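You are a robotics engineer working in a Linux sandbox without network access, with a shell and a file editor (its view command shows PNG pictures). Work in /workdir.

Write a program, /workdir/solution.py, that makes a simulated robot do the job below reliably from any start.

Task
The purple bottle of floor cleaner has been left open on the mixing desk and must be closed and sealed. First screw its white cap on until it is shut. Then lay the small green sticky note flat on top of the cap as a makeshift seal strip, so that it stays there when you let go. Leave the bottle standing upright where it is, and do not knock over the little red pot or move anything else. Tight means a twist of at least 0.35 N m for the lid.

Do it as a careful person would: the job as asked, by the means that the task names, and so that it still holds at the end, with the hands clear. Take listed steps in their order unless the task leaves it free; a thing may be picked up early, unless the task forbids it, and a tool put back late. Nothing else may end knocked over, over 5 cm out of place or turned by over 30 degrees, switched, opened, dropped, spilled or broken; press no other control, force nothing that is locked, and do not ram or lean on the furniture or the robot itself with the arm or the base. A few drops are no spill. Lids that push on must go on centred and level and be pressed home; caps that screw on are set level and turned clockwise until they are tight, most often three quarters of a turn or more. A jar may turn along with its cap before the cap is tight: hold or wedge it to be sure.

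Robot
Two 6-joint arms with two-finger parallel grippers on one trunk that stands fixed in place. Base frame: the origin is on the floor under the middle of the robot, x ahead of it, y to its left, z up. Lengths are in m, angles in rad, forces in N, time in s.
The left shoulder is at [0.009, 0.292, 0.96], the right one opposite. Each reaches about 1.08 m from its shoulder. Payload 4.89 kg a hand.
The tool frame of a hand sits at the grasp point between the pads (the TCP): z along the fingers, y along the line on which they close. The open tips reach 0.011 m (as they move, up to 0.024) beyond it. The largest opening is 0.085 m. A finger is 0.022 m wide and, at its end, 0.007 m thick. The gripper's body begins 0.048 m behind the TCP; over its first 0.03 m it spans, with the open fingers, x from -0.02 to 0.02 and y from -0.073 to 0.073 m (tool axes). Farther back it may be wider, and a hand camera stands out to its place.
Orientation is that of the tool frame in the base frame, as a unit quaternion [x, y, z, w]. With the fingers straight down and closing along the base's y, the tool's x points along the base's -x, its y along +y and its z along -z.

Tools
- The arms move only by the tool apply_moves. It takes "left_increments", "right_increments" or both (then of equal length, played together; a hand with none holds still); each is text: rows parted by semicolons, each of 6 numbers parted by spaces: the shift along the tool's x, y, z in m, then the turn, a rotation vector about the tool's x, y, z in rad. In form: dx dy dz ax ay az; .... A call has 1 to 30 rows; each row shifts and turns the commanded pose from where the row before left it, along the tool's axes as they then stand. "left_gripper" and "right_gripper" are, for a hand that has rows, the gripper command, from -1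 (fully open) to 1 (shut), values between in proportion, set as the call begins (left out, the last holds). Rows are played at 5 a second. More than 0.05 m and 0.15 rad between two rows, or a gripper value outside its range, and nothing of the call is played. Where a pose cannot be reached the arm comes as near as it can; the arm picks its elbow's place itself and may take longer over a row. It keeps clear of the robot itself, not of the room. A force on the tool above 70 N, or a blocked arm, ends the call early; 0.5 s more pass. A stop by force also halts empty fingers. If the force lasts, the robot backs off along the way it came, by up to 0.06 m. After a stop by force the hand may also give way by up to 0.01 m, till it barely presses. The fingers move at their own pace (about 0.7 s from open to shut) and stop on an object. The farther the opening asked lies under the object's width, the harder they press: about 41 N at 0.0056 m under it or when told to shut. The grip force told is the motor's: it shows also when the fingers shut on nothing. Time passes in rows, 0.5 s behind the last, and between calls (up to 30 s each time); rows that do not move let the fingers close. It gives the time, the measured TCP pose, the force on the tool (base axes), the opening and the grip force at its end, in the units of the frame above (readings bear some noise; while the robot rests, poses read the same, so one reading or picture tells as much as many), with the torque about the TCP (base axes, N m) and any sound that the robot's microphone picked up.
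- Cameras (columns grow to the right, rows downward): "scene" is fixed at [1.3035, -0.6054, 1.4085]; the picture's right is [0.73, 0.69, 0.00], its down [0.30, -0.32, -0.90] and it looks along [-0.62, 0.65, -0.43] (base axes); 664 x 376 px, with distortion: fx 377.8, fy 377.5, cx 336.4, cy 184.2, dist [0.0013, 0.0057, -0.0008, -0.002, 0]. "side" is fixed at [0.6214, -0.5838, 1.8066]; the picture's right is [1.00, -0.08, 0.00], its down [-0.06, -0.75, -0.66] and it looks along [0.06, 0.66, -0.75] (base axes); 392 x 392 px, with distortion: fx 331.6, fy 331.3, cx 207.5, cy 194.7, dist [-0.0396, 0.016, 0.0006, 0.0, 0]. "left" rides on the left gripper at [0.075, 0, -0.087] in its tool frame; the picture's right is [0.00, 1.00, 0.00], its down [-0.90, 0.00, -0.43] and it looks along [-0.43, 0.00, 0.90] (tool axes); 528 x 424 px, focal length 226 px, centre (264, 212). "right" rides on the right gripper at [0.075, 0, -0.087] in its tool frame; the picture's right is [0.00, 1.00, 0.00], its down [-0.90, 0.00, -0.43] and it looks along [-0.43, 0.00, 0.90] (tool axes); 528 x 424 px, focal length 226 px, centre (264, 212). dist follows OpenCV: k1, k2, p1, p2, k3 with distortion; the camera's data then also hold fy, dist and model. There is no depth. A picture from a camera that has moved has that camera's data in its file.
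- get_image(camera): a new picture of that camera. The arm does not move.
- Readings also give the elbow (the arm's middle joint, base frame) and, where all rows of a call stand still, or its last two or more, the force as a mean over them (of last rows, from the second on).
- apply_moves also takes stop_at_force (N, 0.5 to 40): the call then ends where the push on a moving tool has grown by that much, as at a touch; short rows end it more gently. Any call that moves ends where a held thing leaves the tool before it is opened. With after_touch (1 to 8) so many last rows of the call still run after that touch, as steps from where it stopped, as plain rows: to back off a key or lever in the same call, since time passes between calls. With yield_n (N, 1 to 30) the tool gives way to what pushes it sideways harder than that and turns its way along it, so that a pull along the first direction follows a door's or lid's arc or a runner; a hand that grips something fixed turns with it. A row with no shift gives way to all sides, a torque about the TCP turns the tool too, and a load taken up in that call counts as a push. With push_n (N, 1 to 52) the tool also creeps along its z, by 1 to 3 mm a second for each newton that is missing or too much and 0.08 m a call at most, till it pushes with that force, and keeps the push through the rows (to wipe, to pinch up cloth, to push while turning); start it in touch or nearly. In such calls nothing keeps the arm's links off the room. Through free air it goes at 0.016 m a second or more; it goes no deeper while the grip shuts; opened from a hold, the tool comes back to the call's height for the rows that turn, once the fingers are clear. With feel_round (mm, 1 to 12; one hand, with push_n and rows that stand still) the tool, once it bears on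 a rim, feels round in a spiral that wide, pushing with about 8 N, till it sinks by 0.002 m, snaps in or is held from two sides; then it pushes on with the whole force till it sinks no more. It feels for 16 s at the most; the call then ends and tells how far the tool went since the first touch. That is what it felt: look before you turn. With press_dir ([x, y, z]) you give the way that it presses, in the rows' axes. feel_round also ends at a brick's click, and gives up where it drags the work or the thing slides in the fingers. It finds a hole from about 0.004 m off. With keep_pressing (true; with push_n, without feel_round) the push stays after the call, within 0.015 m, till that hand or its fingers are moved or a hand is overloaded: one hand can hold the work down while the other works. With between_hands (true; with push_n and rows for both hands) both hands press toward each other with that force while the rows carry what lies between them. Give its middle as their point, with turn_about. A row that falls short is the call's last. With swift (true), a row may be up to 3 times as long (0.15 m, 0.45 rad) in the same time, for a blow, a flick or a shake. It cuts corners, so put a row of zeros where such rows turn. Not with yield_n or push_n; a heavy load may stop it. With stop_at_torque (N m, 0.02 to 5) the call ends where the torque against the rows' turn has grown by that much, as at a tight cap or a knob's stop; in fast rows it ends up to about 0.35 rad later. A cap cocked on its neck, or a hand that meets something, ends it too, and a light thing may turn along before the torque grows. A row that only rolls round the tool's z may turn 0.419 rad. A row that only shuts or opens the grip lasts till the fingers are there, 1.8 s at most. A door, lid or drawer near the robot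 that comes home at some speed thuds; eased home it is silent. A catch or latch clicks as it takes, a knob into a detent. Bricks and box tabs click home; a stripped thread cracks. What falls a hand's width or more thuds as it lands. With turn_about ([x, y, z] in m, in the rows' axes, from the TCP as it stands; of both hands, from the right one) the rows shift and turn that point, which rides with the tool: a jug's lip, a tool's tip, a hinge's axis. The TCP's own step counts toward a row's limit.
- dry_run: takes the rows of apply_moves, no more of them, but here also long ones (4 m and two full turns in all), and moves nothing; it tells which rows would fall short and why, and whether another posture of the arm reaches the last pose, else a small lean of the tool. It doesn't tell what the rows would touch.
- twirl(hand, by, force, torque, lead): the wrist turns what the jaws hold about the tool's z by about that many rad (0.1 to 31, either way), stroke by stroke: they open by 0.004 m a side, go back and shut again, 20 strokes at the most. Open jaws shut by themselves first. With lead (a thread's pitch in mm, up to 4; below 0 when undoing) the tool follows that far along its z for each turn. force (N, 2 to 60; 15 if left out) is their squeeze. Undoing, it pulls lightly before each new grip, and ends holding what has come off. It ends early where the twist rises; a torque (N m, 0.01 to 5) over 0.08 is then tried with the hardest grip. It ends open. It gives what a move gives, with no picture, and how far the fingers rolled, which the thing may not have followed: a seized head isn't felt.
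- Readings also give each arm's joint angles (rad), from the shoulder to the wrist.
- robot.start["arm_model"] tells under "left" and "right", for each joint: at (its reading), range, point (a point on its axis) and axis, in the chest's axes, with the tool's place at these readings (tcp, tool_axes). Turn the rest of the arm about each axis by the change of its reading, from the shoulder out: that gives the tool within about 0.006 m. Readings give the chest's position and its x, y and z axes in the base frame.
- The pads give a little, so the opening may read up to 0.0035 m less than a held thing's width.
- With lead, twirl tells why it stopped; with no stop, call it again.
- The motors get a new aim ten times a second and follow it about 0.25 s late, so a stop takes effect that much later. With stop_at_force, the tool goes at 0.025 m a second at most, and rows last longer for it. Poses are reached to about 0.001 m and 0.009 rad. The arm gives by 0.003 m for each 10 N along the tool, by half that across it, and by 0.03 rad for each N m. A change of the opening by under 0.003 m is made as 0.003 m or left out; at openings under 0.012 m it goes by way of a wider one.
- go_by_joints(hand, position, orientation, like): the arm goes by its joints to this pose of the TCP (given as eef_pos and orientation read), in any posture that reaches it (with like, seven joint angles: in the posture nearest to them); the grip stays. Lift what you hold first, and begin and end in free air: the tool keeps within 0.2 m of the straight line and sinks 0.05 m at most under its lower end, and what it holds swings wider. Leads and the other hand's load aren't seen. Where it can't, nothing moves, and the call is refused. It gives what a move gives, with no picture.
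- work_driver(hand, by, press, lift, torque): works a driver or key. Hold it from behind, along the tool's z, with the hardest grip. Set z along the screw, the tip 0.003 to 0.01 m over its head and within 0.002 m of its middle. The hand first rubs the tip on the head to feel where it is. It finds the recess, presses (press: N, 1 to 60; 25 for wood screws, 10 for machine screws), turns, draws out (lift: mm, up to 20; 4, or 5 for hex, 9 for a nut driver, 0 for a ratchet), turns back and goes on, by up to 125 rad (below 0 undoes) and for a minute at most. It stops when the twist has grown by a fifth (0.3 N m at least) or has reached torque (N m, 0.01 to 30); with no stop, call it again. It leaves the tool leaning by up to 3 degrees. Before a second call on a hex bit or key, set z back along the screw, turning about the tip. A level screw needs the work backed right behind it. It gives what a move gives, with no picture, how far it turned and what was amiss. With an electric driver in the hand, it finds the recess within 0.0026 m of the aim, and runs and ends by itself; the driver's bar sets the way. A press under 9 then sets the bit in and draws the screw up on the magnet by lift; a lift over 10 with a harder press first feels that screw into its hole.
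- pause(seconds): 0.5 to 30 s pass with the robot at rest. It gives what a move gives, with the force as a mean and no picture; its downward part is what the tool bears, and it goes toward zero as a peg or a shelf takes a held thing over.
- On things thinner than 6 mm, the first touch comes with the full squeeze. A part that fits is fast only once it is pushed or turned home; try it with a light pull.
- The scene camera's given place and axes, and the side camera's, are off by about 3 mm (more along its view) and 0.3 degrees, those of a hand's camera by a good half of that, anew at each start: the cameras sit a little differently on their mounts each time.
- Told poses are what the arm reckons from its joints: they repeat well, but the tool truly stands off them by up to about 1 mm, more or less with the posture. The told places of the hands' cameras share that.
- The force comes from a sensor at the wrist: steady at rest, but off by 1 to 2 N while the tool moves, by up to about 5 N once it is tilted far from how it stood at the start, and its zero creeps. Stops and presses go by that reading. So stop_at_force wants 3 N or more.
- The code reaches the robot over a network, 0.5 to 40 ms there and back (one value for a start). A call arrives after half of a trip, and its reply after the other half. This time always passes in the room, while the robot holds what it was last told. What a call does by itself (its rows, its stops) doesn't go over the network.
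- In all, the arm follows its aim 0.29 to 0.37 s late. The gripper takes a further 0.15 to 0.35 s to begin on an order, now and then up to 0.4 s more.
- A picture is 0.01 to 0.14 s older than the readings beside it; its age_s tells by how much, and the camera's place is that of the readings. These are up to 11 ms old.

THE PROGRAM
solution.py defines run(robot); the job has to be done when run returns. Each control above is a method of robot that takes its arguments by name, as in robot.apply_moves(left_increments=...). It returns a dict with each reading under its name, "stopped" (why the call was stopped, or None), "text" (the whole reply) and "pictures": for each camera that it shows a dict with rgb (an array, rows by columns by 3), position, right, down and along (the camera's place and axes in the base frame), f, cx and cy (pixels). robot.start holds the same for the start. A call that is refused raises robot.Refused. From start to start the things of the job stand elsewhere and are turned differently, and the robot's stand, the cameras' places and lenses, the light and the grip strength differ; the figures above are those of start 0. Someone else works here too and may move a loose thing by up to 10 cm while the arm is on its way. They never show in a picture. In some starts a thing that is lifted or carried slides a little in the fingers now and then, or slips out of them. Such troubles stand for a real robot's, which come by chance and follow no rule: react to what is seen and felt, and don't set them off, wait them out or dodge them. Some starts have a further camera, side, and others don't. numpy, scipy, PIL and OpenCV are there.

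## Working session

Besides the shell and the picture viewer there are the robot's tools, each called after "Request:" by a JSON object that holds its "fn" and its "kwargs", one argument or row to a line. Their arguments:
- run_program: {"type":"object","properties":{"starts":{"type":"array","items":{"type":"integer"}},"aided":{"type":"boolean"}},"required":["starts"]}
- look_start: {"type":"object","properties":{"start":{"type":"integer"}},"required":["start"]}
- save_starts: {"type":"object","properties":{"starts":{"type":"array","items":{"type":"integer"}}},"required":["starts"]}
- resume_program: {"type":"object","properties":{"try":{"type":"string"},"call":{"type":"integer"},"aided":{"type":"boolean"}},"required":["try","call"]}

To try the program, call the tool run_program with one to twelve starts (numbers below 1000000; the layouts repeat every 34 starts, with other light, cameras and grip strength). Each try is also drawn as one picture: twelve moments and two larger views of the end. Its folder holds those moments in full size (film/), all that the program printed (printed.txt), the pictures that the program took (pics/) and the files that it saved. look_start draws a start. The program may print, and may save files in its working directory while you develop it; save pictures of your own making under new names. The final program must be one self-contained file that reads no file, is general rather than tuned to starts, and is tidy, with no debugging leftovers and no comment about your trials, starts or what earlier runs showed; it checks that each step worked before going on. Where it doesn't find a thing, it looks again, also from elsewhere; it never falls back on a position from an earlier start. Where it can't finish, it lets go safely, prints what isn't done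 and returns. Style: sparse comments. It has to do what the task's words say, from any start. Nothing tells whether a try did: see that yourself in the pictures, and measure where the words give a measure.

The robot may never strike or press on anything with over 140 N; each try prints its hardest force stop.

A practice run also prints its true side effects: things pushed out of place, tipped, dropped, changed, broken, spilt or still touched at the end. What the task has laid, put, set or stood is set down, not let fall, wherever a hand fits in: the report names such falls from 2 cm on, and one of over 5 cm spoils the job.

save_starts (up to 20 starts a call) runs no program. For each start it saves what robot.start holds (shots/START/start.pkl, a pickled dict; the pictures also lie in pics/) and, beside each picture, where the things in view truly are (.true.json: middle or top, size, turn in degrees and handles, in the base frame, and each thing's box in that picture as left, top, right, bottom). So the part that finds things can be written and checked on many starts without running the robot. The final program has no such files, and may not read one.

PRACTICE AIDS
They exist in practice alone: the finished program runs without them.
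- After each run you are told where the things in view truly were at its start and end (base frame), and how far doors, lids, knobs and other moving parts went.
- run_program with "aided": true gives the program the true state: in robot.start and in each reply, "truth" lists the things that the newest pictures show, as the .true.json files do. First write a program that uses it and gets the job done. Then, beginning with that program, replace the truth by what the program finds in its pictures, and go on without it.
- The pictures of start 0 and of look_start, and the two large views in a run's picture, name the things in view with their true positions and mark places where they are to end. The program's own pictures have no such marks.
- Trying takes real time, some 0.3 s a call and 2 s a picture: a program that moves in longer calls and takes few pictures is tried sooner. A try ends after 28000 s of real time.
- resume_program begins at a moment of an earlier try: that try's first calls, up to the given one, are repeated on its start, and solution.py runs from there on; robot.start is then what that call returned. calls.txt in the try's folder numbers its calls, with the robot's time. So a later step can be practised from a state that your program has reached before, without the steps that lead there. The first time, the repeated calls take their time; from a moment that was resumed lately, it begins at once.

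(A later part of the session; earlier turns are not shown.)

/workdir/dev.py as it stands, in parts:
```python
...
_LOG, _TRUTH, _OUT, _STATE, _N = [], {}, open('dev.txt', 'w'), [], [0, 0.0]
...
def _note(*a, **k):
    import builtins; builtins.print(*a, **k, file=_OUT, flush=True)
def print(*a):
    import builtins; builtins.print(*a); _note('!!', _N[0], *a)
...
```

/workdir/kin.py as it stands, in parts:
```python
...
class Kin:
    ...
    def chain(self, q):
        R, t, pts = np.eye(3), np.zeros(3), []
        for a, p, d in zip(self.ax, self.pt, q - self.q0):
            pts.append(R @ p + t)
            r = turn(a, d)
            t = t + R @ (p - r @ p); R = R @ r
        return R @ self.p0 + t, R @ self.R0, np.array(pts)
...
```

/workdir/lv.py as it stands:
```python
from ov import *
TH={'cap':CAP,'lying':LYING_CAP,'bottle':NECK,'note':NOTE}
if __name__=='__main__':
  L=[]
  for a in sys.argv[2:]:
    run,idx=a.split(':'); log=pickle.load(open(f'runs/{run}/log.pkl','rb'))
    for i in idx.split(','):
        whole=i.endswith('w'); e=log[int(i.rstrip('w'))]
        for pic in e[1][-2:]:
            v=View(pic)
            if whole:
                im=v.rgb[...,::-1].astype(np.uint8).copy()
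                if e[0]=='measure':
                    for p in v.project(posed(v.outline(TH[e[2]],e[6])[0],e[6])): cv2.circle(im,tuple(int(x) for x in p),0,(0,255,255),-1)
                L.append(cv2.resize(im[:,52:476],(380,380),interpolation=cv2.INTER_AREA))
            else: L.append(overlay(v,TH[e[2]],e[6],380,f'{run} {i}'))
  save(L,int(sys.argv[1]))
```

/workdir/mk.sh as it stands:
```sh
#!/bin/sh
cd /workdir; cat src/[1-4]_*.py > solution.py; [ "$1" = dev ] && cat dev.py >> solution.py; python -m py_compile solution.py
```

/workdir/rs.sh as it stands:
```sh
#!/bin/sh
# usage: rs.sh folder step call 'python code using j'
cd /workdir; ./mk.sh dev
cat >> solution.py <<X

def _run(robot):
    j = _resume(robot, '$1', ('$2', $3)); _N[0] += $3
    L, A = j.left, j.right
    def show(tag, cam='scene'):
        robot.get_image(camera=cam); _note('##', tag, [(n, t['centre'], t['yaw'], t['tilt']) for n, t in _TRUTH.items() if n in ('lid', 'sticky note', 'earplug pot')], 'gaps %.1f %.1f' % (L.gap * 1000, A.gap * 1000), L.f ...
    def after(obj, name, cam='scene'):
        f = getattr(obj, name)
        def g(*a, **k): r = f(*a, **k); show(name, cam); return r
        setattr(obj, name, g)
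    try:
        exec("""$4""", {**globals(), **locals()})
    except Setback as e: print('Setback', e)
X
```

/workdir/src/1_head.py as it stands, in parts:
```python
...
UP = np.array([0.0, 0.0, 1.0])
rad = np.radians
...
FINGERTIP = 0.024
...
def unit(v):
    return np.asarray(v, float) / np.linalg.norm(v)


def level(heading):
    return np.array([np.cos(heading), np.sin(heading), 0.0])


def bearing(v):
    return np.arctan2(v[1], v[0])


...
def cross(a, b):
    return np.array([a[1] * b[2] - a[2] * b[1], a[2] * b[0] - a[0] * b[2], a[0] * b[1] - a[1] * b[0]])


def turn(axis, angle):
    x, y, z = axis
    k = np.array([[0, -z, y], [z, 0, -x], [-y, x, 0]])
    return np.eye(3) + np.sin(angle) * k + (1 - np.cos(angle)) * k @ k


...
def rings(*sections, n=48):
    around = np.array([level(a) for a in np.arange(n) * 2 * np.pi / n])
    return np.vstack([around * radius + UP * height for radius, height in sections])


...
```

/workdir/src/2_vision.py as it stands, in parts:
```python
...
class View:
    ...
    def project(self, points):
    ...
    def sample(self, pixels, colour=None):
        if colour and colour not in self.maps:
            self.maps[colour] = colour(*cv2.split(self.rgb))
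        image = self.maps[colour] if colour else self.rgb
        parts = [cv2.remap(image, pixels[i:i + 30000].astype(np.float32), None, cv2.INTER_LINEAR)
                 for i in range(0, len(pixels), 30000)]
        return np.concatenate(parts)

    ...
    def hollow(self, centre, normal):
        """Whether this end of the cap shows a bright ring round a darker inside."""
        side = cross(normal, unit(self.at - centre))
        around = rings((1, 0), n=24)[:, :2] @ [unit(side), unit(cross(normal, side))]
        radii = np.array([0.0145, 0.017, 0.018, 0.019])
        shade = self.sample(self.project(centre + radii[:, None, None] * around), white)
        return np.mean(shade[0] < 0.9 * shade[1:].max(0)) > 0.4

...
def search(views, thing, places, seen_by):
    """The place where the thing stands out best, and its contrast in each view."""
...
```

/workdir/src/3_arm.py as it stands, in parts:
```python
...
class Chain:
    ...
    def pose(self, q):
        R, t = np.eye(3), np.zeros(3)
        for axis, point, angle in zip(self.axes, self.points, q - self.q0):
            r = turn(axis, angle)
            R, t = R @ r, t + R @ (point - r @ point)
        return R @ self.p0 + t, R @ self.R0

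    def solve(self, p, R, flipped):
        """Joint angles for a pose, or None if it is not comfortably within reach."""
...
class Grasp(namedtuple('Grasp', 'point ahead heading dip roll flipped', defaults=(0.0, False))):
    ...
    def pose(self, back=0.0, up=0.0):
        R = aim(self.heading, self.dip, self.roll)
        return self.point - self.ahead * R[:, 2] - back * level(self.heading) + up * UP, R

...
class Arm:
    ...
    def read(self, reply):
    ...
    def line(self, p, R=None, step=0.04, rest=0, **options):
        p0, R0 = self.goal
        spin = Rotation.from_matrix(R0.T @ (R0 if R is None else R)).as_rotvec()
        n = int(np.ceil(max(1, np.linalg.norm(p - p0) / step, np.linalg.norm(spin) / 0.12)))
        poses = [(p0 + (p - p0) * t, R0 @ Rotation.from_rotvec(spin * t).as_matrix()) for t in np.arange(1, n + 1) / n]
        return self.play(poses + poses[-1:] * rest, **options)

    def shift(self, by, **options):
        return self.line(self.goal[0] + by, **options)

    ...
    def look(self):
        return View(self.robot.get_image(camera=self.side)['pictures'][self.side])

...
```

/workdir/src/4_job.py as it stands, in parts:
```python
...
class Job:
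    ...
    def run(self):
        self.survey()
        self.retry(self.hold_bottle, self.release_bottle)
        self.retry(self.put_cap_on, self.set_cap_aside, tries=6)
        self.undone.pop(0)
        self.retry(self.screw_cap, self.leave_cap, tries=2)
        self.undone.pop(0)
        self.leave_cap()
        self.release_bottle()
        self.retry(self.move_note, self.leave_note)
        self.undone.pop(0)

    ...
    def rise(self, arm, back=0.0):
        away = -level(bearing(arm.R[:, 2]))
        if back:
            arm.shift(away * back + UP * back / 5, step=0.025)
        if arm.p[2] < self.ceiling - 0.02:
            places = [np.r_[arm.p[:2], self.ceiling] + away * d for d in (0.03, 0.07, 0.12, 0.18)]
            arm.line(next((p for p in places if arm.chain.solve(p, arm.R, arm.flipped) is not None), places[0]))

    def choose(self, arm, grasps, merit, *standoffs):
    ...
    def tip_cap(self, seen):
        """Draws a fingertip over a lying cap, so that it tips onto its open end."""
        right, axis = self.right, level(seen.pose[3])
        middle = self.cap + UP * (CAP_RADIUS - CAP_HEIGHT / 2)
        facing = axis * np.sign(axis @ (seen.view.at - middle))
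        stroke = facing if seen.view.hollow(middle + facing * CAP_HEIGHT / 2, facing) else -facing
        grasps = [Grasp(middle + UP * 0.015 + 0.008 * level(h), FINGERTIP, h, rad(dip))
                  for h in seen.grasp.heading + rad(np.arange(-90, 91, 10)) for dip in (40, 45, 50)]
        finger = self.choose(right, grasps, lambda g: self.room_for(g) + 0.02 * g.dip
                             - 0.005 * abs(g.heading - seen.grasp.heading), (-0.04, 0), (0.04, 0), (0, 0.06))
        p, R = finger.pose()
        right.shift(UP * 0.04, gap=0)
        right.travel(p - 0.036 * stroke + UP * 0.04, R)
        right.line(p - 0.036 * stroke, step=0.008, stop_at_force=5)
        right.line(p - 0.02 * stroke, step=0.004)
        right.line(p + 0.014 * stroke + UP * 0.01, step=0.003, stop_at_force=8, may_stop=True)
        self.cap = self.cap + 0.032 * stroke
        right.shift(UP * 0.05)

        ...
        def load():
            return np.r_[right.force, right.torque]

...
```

```bash
cd /workdir; cat runs/029*/dev.txt | cut -c1-130
```

```text
> find_cap c122 t212 Lgap 54.4 Rgap 60.9 FL [1.7 2.6 8.1] FR [-2.1 -2.5  0.8]
   0 c125 cap1 q0.99 err [-1.  -0.   6.3] tilt 180 y100 b130.0
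      lying q0.80 yaw 84   1 c125 lying1 q0.80 err [-7.2 -0.3  4.7] tilt 180 y100 b130.0
   2 c127 cap2 q0.95 err [-0.2 -0.4  5.5] tilt 180 y100 b130.0
      lying q0.54 yaw 64   3 c127 lying2 q0.54 err [-6.5  0.4  4.6] tilt 180 y100 b130.0
> lay_cap_over c127 t220 Lgap 54.4 Rgap 65.5 FL [1.6 2.6 8.2] FR [-1.6 -2.9  1.2]
## lay_cap_over [('sticky note', [0.735, 0.114, 0.894], -45.0, 0), ('lid', [0.952, -0.125, 0.861], -15.0, 90), ('earplug pot', [0.
!! 139 Setback: the right hand right hand out of reach, approached as far as the arm can
> leave_cap c139 t244 Lgap 54.4 Rgap 55.6 FL [1.8 2.5 8.6] FR [-1.7 -1.2  0.6]
> find_cap c142 t248 Lgap 54.4 Rgap 60.5 FL [2.2 2.8 8.2] FR [-1.3 -2.2  0.4]
!! 143 Setback: the right hand right hand out of reach, approached as far as the arm can
> leave_cap c143 t249 Lgap 54.4 Rgap 60.5 FL [1.9 3.  8.1] FR [-1.6 -1.1  0.6]
> find_cap c145 t251 Lgap 54.4 Rgap 60.5 FL [1.6 3.7 8.1] FR [-1.3 -1.9  0.7]
   4 c149 cap1 q0.86 err [ 2.9 -0.1 -0.1] tilt 90 y-15 b130.0
      lying q1.00 yaw 76   5 c149 lying1 q1.00 err [-2.2 -0.1 -3.3] tilt 90 y-15 b130.0
   6 c151 cap2 q0.57 err [ 3.2 -0.3 -1.1] tilt 90 y-15 b130.0
      lying q1.00 yaw 76   7 c151 lying2 q1.00 err [-1.6 -0.2 -4.3] tilt 90 y-15 b130.0
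> tip_cap c151 t266 Lgap 54.4 Rgap 65.5 FL [1.1 3.  8.1] FR [-1.3 -2.6  1.1]
## tip_cap [('sticky note', [0.735, 0.114, 0.894], -45.0, 0), ('lid', [0.96, -0.096, 0.853], -65.0, 180), ('earplug pot', [0.735, 
!! 160 Setback: the right hand right hand out of reach, approached as far as the arm can
> leave_cap c160 t280 Lgap 54.4 Rgap 0.0 FL [1.8 2.9 7.7] FR [-1.3 -2.1  1.3]
> find_cap c163 t284 Lgap 54.4 Rgap 60.5 FL [1.4 2.9 7.7] FR [-1.7 -2.2  0. ]
!! 164 Setback: the right hand right hand out of reach, approached as far as the arm can
> leave_cap c164 t285 Lgap 54.4 Rgap 60.5 FL [1.7 2.9 7.7] FR [-0.8 -1.2  0.8]
> find_cap c166 t288 Lgap 54.4 Rgap 60.5 FL [1.1 3.7 7.4] FR [-1.4 -2.   0.3]
   8 c170 cap1 q1.00 err [-0.3 -0.4  5.2] tilt 180 y-65 b130.0
      lying q0.70 yaw 135   9 c170 lying1 q0.70 err [-10.2  -0.7   4.5] tilt 180 y-65 b130.0
   10 c175 cap1 q1.00 err [-0.5 -0.5  6. ] tilt 180 y-65 b130.0
      lying q0.81 yaw 71   11 c175 lying1 q0.81 err [-6.4 -0.3  4. ] tilt 180 y-65 b130.0
   12 c177 cap2 q0.93 err [-0.3 -1.   5.5] tilt 180 y-65 b130.0
      lying q0.56 yaw 85   13 c177 lying2 q0.56 err [-5.6 -1.4  3.6] tilt 180 y-65 b130.0
> lay_cap_over c177 t308 Lgap 54.4 Rgap 65.1 FL [0.7 3.3 8.7] FR [-1.9 -2.7  1.2]
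## lay_cap_over [('sticky note', [0.735, 0.114, 0.894], -45.0, 0), ('lid', [0.961, -0.082, 0.861], 169.0, 90), ('earplug pot', [0.
!! 189 Setback: the right hand right hand out of reach, approached as far as the arm can
> leave_cap c189 t332 Lgap 54.4 Rgap 55.2 FL [1.1 3.  8.7] FR [-1.7 -1.8  0.3]
!! 192 Setback the right hand right hand out of reach, approached as far as the arm can
```

```bash
cd /workdir; python lv.py 4 029_start6:7,12
```

```text
(no output)
```

View /workdir/v/s.png

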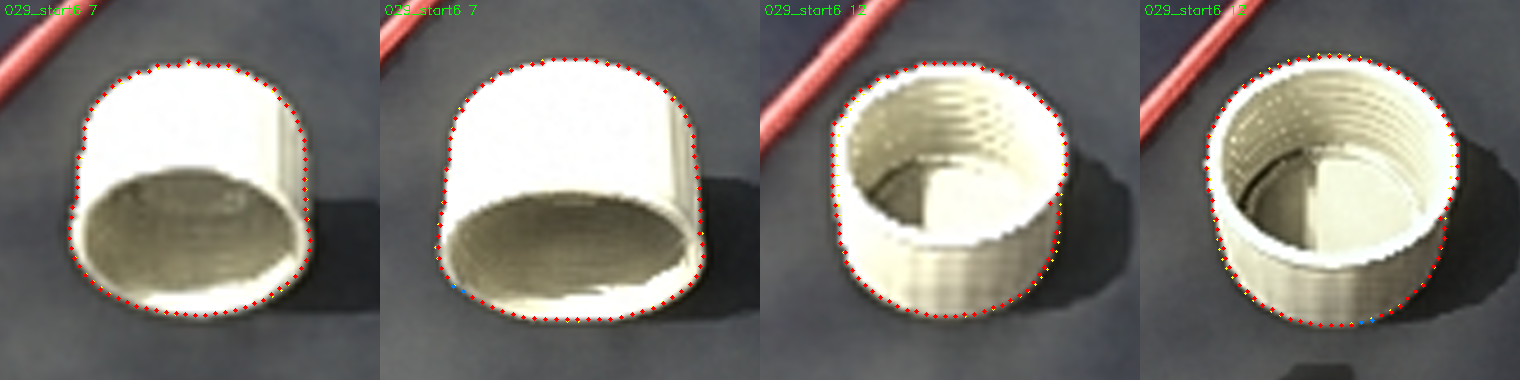

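```bash
cd /workdir; cat > t6.py <<'E'
from ov import *
np.set_printoptions(precision=2)
log=pickle.load(open('runs/029_start6/log.pkl','rb')); e=log[7]; v=View(e[1][-1]); pose=e[6]
axis=level(pose[3]); middle=pose[:3]+UP*.008; f=axis*np.sign(axis@(v.at-middle)); c=middle+f*.012
print(pose,f,v.hollow(c,f))
side = cross(f, unit(v.at - c)); around = rings((1, 0), n=24)[:, :2] @ [unit(side), unit(cross(f, side))]
print(v.sample(v.project(c+np.array([0.0145, 0.017, 0.018, 0.019])[:,None,None]*around),white))
E
python t6.py
```

```text
[ 0.95 -0.13  0.86  1.32] [-0.25 -0.97 -0.  ] True
[[0.34 0.36 0.41 0.48 0.77 0.93 1.   1.   0.99 0.99 0.99 0.91 0.34 0.32 0.27 0.24 0.23 0.22 0.23 0.22 0.23 0.27 0.29 0.31]
 [0.39 0.38 0.45 0.62 0.83 0.93 1.   1.   0.99 0.99 0.98 0.96 0.79 0.39 0.29 0.22 0.21 0.23 0.33 0.31 0.25 0.31 0.36 0.41]
 [0.58 0.49 0.53 0.63 0.83 0.89 0.72 0.84 0.9  0.95 0.94 0.92 0.88 0.72 0.46 0.4  0.38 0.54 0.48 0.52 0.44 0.47 0.48 0.56]
 [0.72 0.6  0.43 0.44 0.61 0.57 0.48 0.52 0.65 0.79 0.7  0.8  0.72 0.71 0.68 0.63 0.72 0.86 0.85 0.84 0.82 0.83 0.81 0.87]]
```

```bash
cd /workdir; python - <<'E'
def rep(a,b):
    global s
    assert s.count(a)==1,a
    s=s.replace(a,b)
p='src/4_job.py'; s=open(p).read()
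rep('''        away = -level(bearing(arm.R[:, 2]))
        if back:
            arm.shift(away * back + UP * back / 5, step=0.025)
        if arm.p[2] < self.ceiling - 0.02:
            places = [np.r_[arm.p[:2], self.ceiling] + away * d for d in (0.03, 0.07, 0.12, 0.18)]
            arm.line(next((p for p in places if arm.chain.solve(p, arm.R, arm.flipped) is not None), places[0]))
''','''        """Draws the hand back and takes it up above the bottle, flattening it if it is steep."""
        away = -level(bearing(arm.R[:, 2]))
        if back:
            arm.shift(away * back + UP * back / 5, step=0.025)
        if arm.p[2] < self.ceiling - 0.02:
            R = turn(cross(UP, away), max(np.arcsin(-arm.R[2, 2]) - rad(30), 0)) @ arm.R
            inward = level(bearing(arm.chain.base - arm.p))
            places = [np.r_[arm.p[:2], self.ceiling] + 0.03 * away + d * inward for d in (0, 0.03, 0.06, 0.1)]
            arm.line(next((p for p in places if arm.chain.solve(p, R, arm.flipped) is not None), places[-1]), R)
''')
rep('''        right.line(p - 0.02 * stroke, step=0.004)
        right.line(p + 0.014 * stroke + UP * 0.01, step=0.003, stop_at_force=8, may_stop=True)
''','''        def dbg():
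            right.look(); t = _TRUTH['lid']; _note('   tip', (right.p + FINGERTIP * R[:, 2] - middle) @ np.array([stroke, cross(UP, stroke), UP]).T * 1000, 'cap', (t['centre'] - middle) @ np.array([stroke, cross(UP, stroke), UP]).T * 1000, t['tilt'], right.force)
        dbg()
        right.line(p - 0.02 * stroke, step=0.004); dbg()
        for k in range(1, 6):
            right.line(p - 0.02 * stroke + (0.034 * stroke + UP * 0.01) * k / 5, step=0.003, stop_at_force=8, may_stop=True); dbg()
''')
open(p,'w').write(s)
E
./rs.sh 026_start6 put_cap_on 121 "
tip=j.tip_cap
def once(s): tip(s); show('tipped'); raise SystemExit
j.tip_cap=once
j.retry(lambda: j.find_cap(j.turning_range(0.035)[0]), j.set_cap_aside, tries=3)"
```

```text
(no output)
```

Request:
{"fn": "resume_program", "kwargs": {
  "try": "026_start6",
  "call": 121,
  "aided": true
}}

```text
start 6: the program ran to its end; ended at 315 s after 52 calls; force stops 0; side effects: floor cleaner is still touched; picture: runs/030_start6/film.png
truly, at the start (base frame, m): cleaner bottle middle [0.689, 0.031, 0.968], turned 127.0 degrees; sticky note middle [0.735, 0.113, 0.894], turned -45.0 degrees; lid middle [0.962, -0.141, 0.853], turned -45.0 degrees
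truly, at the end (base frame, m): cleaner bottle middle [0.689, 0.032, 0.968], turned 130.0 degrees; sticky note middle [0.735, 0.114, 0.894], turned -45.0 degrees; lid middle [1.037, -0.022, 0.853], turned 130.0 degrees; earplug pot middle [0.735, 0.114, 0.869], turned -45.0 degrees; desk mat middle [0.633, 0.261, 0.842], turned -45.0 degrees; controller stop button middle [0.905, 0.255, 0.956], slid to -0.0 (shut 0.0, open 0.003); controller rewind button middle [0.885, 0.275, 0.956], slid to -0.0 (shut 0.0, open 0.003); controller play button middle [0.925, 0.236, 0.956], slid to -0.0 (shut 0.0, open 0.003); controller record button middle [0.945, 0.216, 0.956], slid to -0.0 (shut 0.0, open 0.003); reverb fader middle [0.833, 0.318, 0.956], slid to 0.0248 (shut 0.0, open 0.085); master fader middle [0.863, 0.309, 0.964], slid to 0.0418 (shut 0.0, open 0.085); computer keyboard middle [0.572, 0.294, 0.851], turned -45.0 degrees; backing fader middle [0.82, 0.343, 0.961], slid to 0.035 (shut 0.0, open 0.085); vocal fader middle [0.805, 0.367, 0.964], slid to 0.0418 (shut 0.0, open 0.085); jog wheel middle [0.955, 0.269, 0.986], turned to 0.0 degrees (shut 0.0, open 270.0); pad fader middle [0.783, 0.384, 0.962], slid to 0.0375 (shut 0.0, open 0.085)
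truly, parts that move: desk up button slides from 0 (shut) to 3 (open) mm: -0 at the start, -0 to -0 on the way, -0 at the end; keypad lamp button slides from 0 (shut) to 3 (open) mm: -0 at the start, -0 to -0 on the way, -0 at the end; standing desk slides from 0 (shut) to 300 (open) mm: -0 at the start, -0 to -0 on the way, -0 at the end; keypad talk button slides from 0 (shut) to 3 (open) mm: -0 at the start, -0 to -0 on the way, -0 at the end; desk stand button slides from 0 (shut) to 3 (open) mm: -0 at the start, -0 to -0 on the way, -0 at the end; keypad cue button slides from 0 (shut) to 3 (open) mm: -0 at the start, -0 to -0 on the way, -0 at the end; keypad dim button slides from 0 (shut) to 3 (open) mm: -0 at the start, -0 to -0 on the way, -0 at the end; keypad slate button slides from 0 (shut) to 3 (open) mm: -0 at the start, -0 to -0 on the way, -0 at the end
Setback: the right hand stopped in row 11 (right hand): the held thing left the tool; the commanded pose is now the measured one
Setback: the right hand stopped in row 20 (right hand): the held thing left the tool; the commanded pose is now the measured one
Setback: the right hand stopped in row 26 (right hand): the held thing left the tool; the commanded pose is now the measured one
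Setback the right hand stopped in row 26 (right hand): the held thing left the tool; the commanded pose is now the measured one
```

```bash
cd /workdir; cat runs/030*/dev.txt | grep -v "cap[12] q" | cut -c1-130
```

```text
> find_cap c122 t212 Lgap 54.4 Rgap 60.9 FL [1.7 2.6 8.1] FR [-2.1 -2.5  0.8]
      lying q0.81 yaw 85   1 c125 lying1 q0.81 err [-7.1 -0.4  4.7] tilt 180 y100 b130.0
      lying q0.51 yaw 64   3 c127 lying2 q0.51 err [-6.4  0.4  4.6] tilt 180 y100 b130.0
> lay_cap_over c127 t220 Lgap 54.4 Rgap 65.5 FL [1.8 2.6 8.3] FR [-1.7 -2.9  1.1]
      stop 132 stopped in row 11 (right hand): the held thing left the tool; the commanded pose is now th
!! 132 Setback: the right hand stopped in row 11 (right hand): the held thing left the tool; the commanded pose is now the measure
> leave_cap c132 t232 Lgap 54.4 Rgap 0.0 FL [1.8 2.7 8.4] FR [-1.3 -2.7  0.9]
> find_cap c135 t237 Lgap 54.4 Rgap 60.5 FL [1.8 2.2 8.1] FR [-1.7 -2.5  1.3]
      lying q0.73 yaw 73   5 c139 lying1 q0.73 err [-5.5  1.2  1.7] tilt 180 y171 b130.0
      lying q0.80 yaw 74   7 c144 lying1 q0.80 err [-7.5 -0.2  4.2] tilt 180 y171 b130.0
      lying q0.56 yaw 60   9 c146 lying2 q0.56 err [-6.4  0.2  3.8] tilt 180 y171 b130.0
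> lay_cap_over c146 t258 Lgap 54.4 Rgap 65.1 FL [1.2 2.4 8. ] FR [-1.6 -2.7  1. ]
      stop 151 stopped in row 20 (right hand): the held thing left the tool; the commanded pose is now th
      heard 151 thud
!! 151 Setback: the right hand stopped in row 20 (right hand): the held thing left the tool; the commanded pose is now the measure
> leave_cap c151 t271 Lgap 54.4 Rgap 0.0 FL [2.1 2.3 7.6] FR [-1.7 -2.7  0.6]
> find_cap c154 t276 Lgap 54.4 Rgap 60.1 FL [1.7 2.3 8.1] FR [-2.  -2.9  0.7]
      lying q0.90 yaw 72   11 c158 lying1 q0.90 err [-5.  -0.5  1.6] tilt 180 y-41 b130.0
      lying q0.80 yaw 74   13 c163 lying1 q0.80 err [-6.6 -0.8  4.5] tilt 180 y-41 b130.0
      lying q0.58 yaw 74   15 c165 lying2 q0.58 err [-5.8 -1.1  4.2] tilt 180 y-41 b130.0
> lay_cap_over c165 t297 Lgap 54.4 Rgap 65.1 FL [1.9 2.7 8. ] FR [-1.3 -2.6  1.1]
      stop 170 stopped in row 26 (right hand): the held thing left the tool; the commanded pose is now th
      heard 170 thud
!! 170 Setback: the right hand stopped in row 26 (right hand): the held thing left the tool; the commanded pose is now the measure
> leave_cap c170 t310 Lgap 54.4 Rgap 0.0 FL [2.1 2.8 8. ] FR [-1.1 -1.8  1.1]
!! 173 Setback the right hand stopped in row 26 (right hand): the held thing left the tool; the commanded pose is now the measured
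```

```bash
cd /workdir; sed -i 's/self.set_cap_aside, tries=6)/self.set_cap_aside, tries=10)/' src/4_job.py; ./mk.sh dev
cat > sm.py <<'E'
import sys,re,glob
for d in sorted(glob.glob(f'runs/{sys.argv[1]}_*'),key=lambda d:int(d.split('start')[1])):
    L=open(d+'/dev.txt').read().split('\n'); T='\n'.join(L)
    b=re.findall(r' b(-?\d+)\.0',T); tw=re.findall(r'\d+:-?\d\.\d\d',T)
    print(d[5:],'byaw',b[:1],b[3:4],b[-1:],'tw',' '.join(tw[-4:]),'| fixed',re.findall(r'fixed (\[.*\])',T),'Lgap',re.findall(r'lay_note.*Lgap (\S+)',T))
    for l in L:
        if re.search(r'!!|held thing|heard|> (lay_cap|tip_cap|flick)|None',l) and 'Setback: the right hand stopped in' not in l and 'is tight' not in l: print('     ',re.sub(r'the commanded pose.*|stopped in |Lgap.*','',l.strip())[:120])
E
```

```text
(no output)
```

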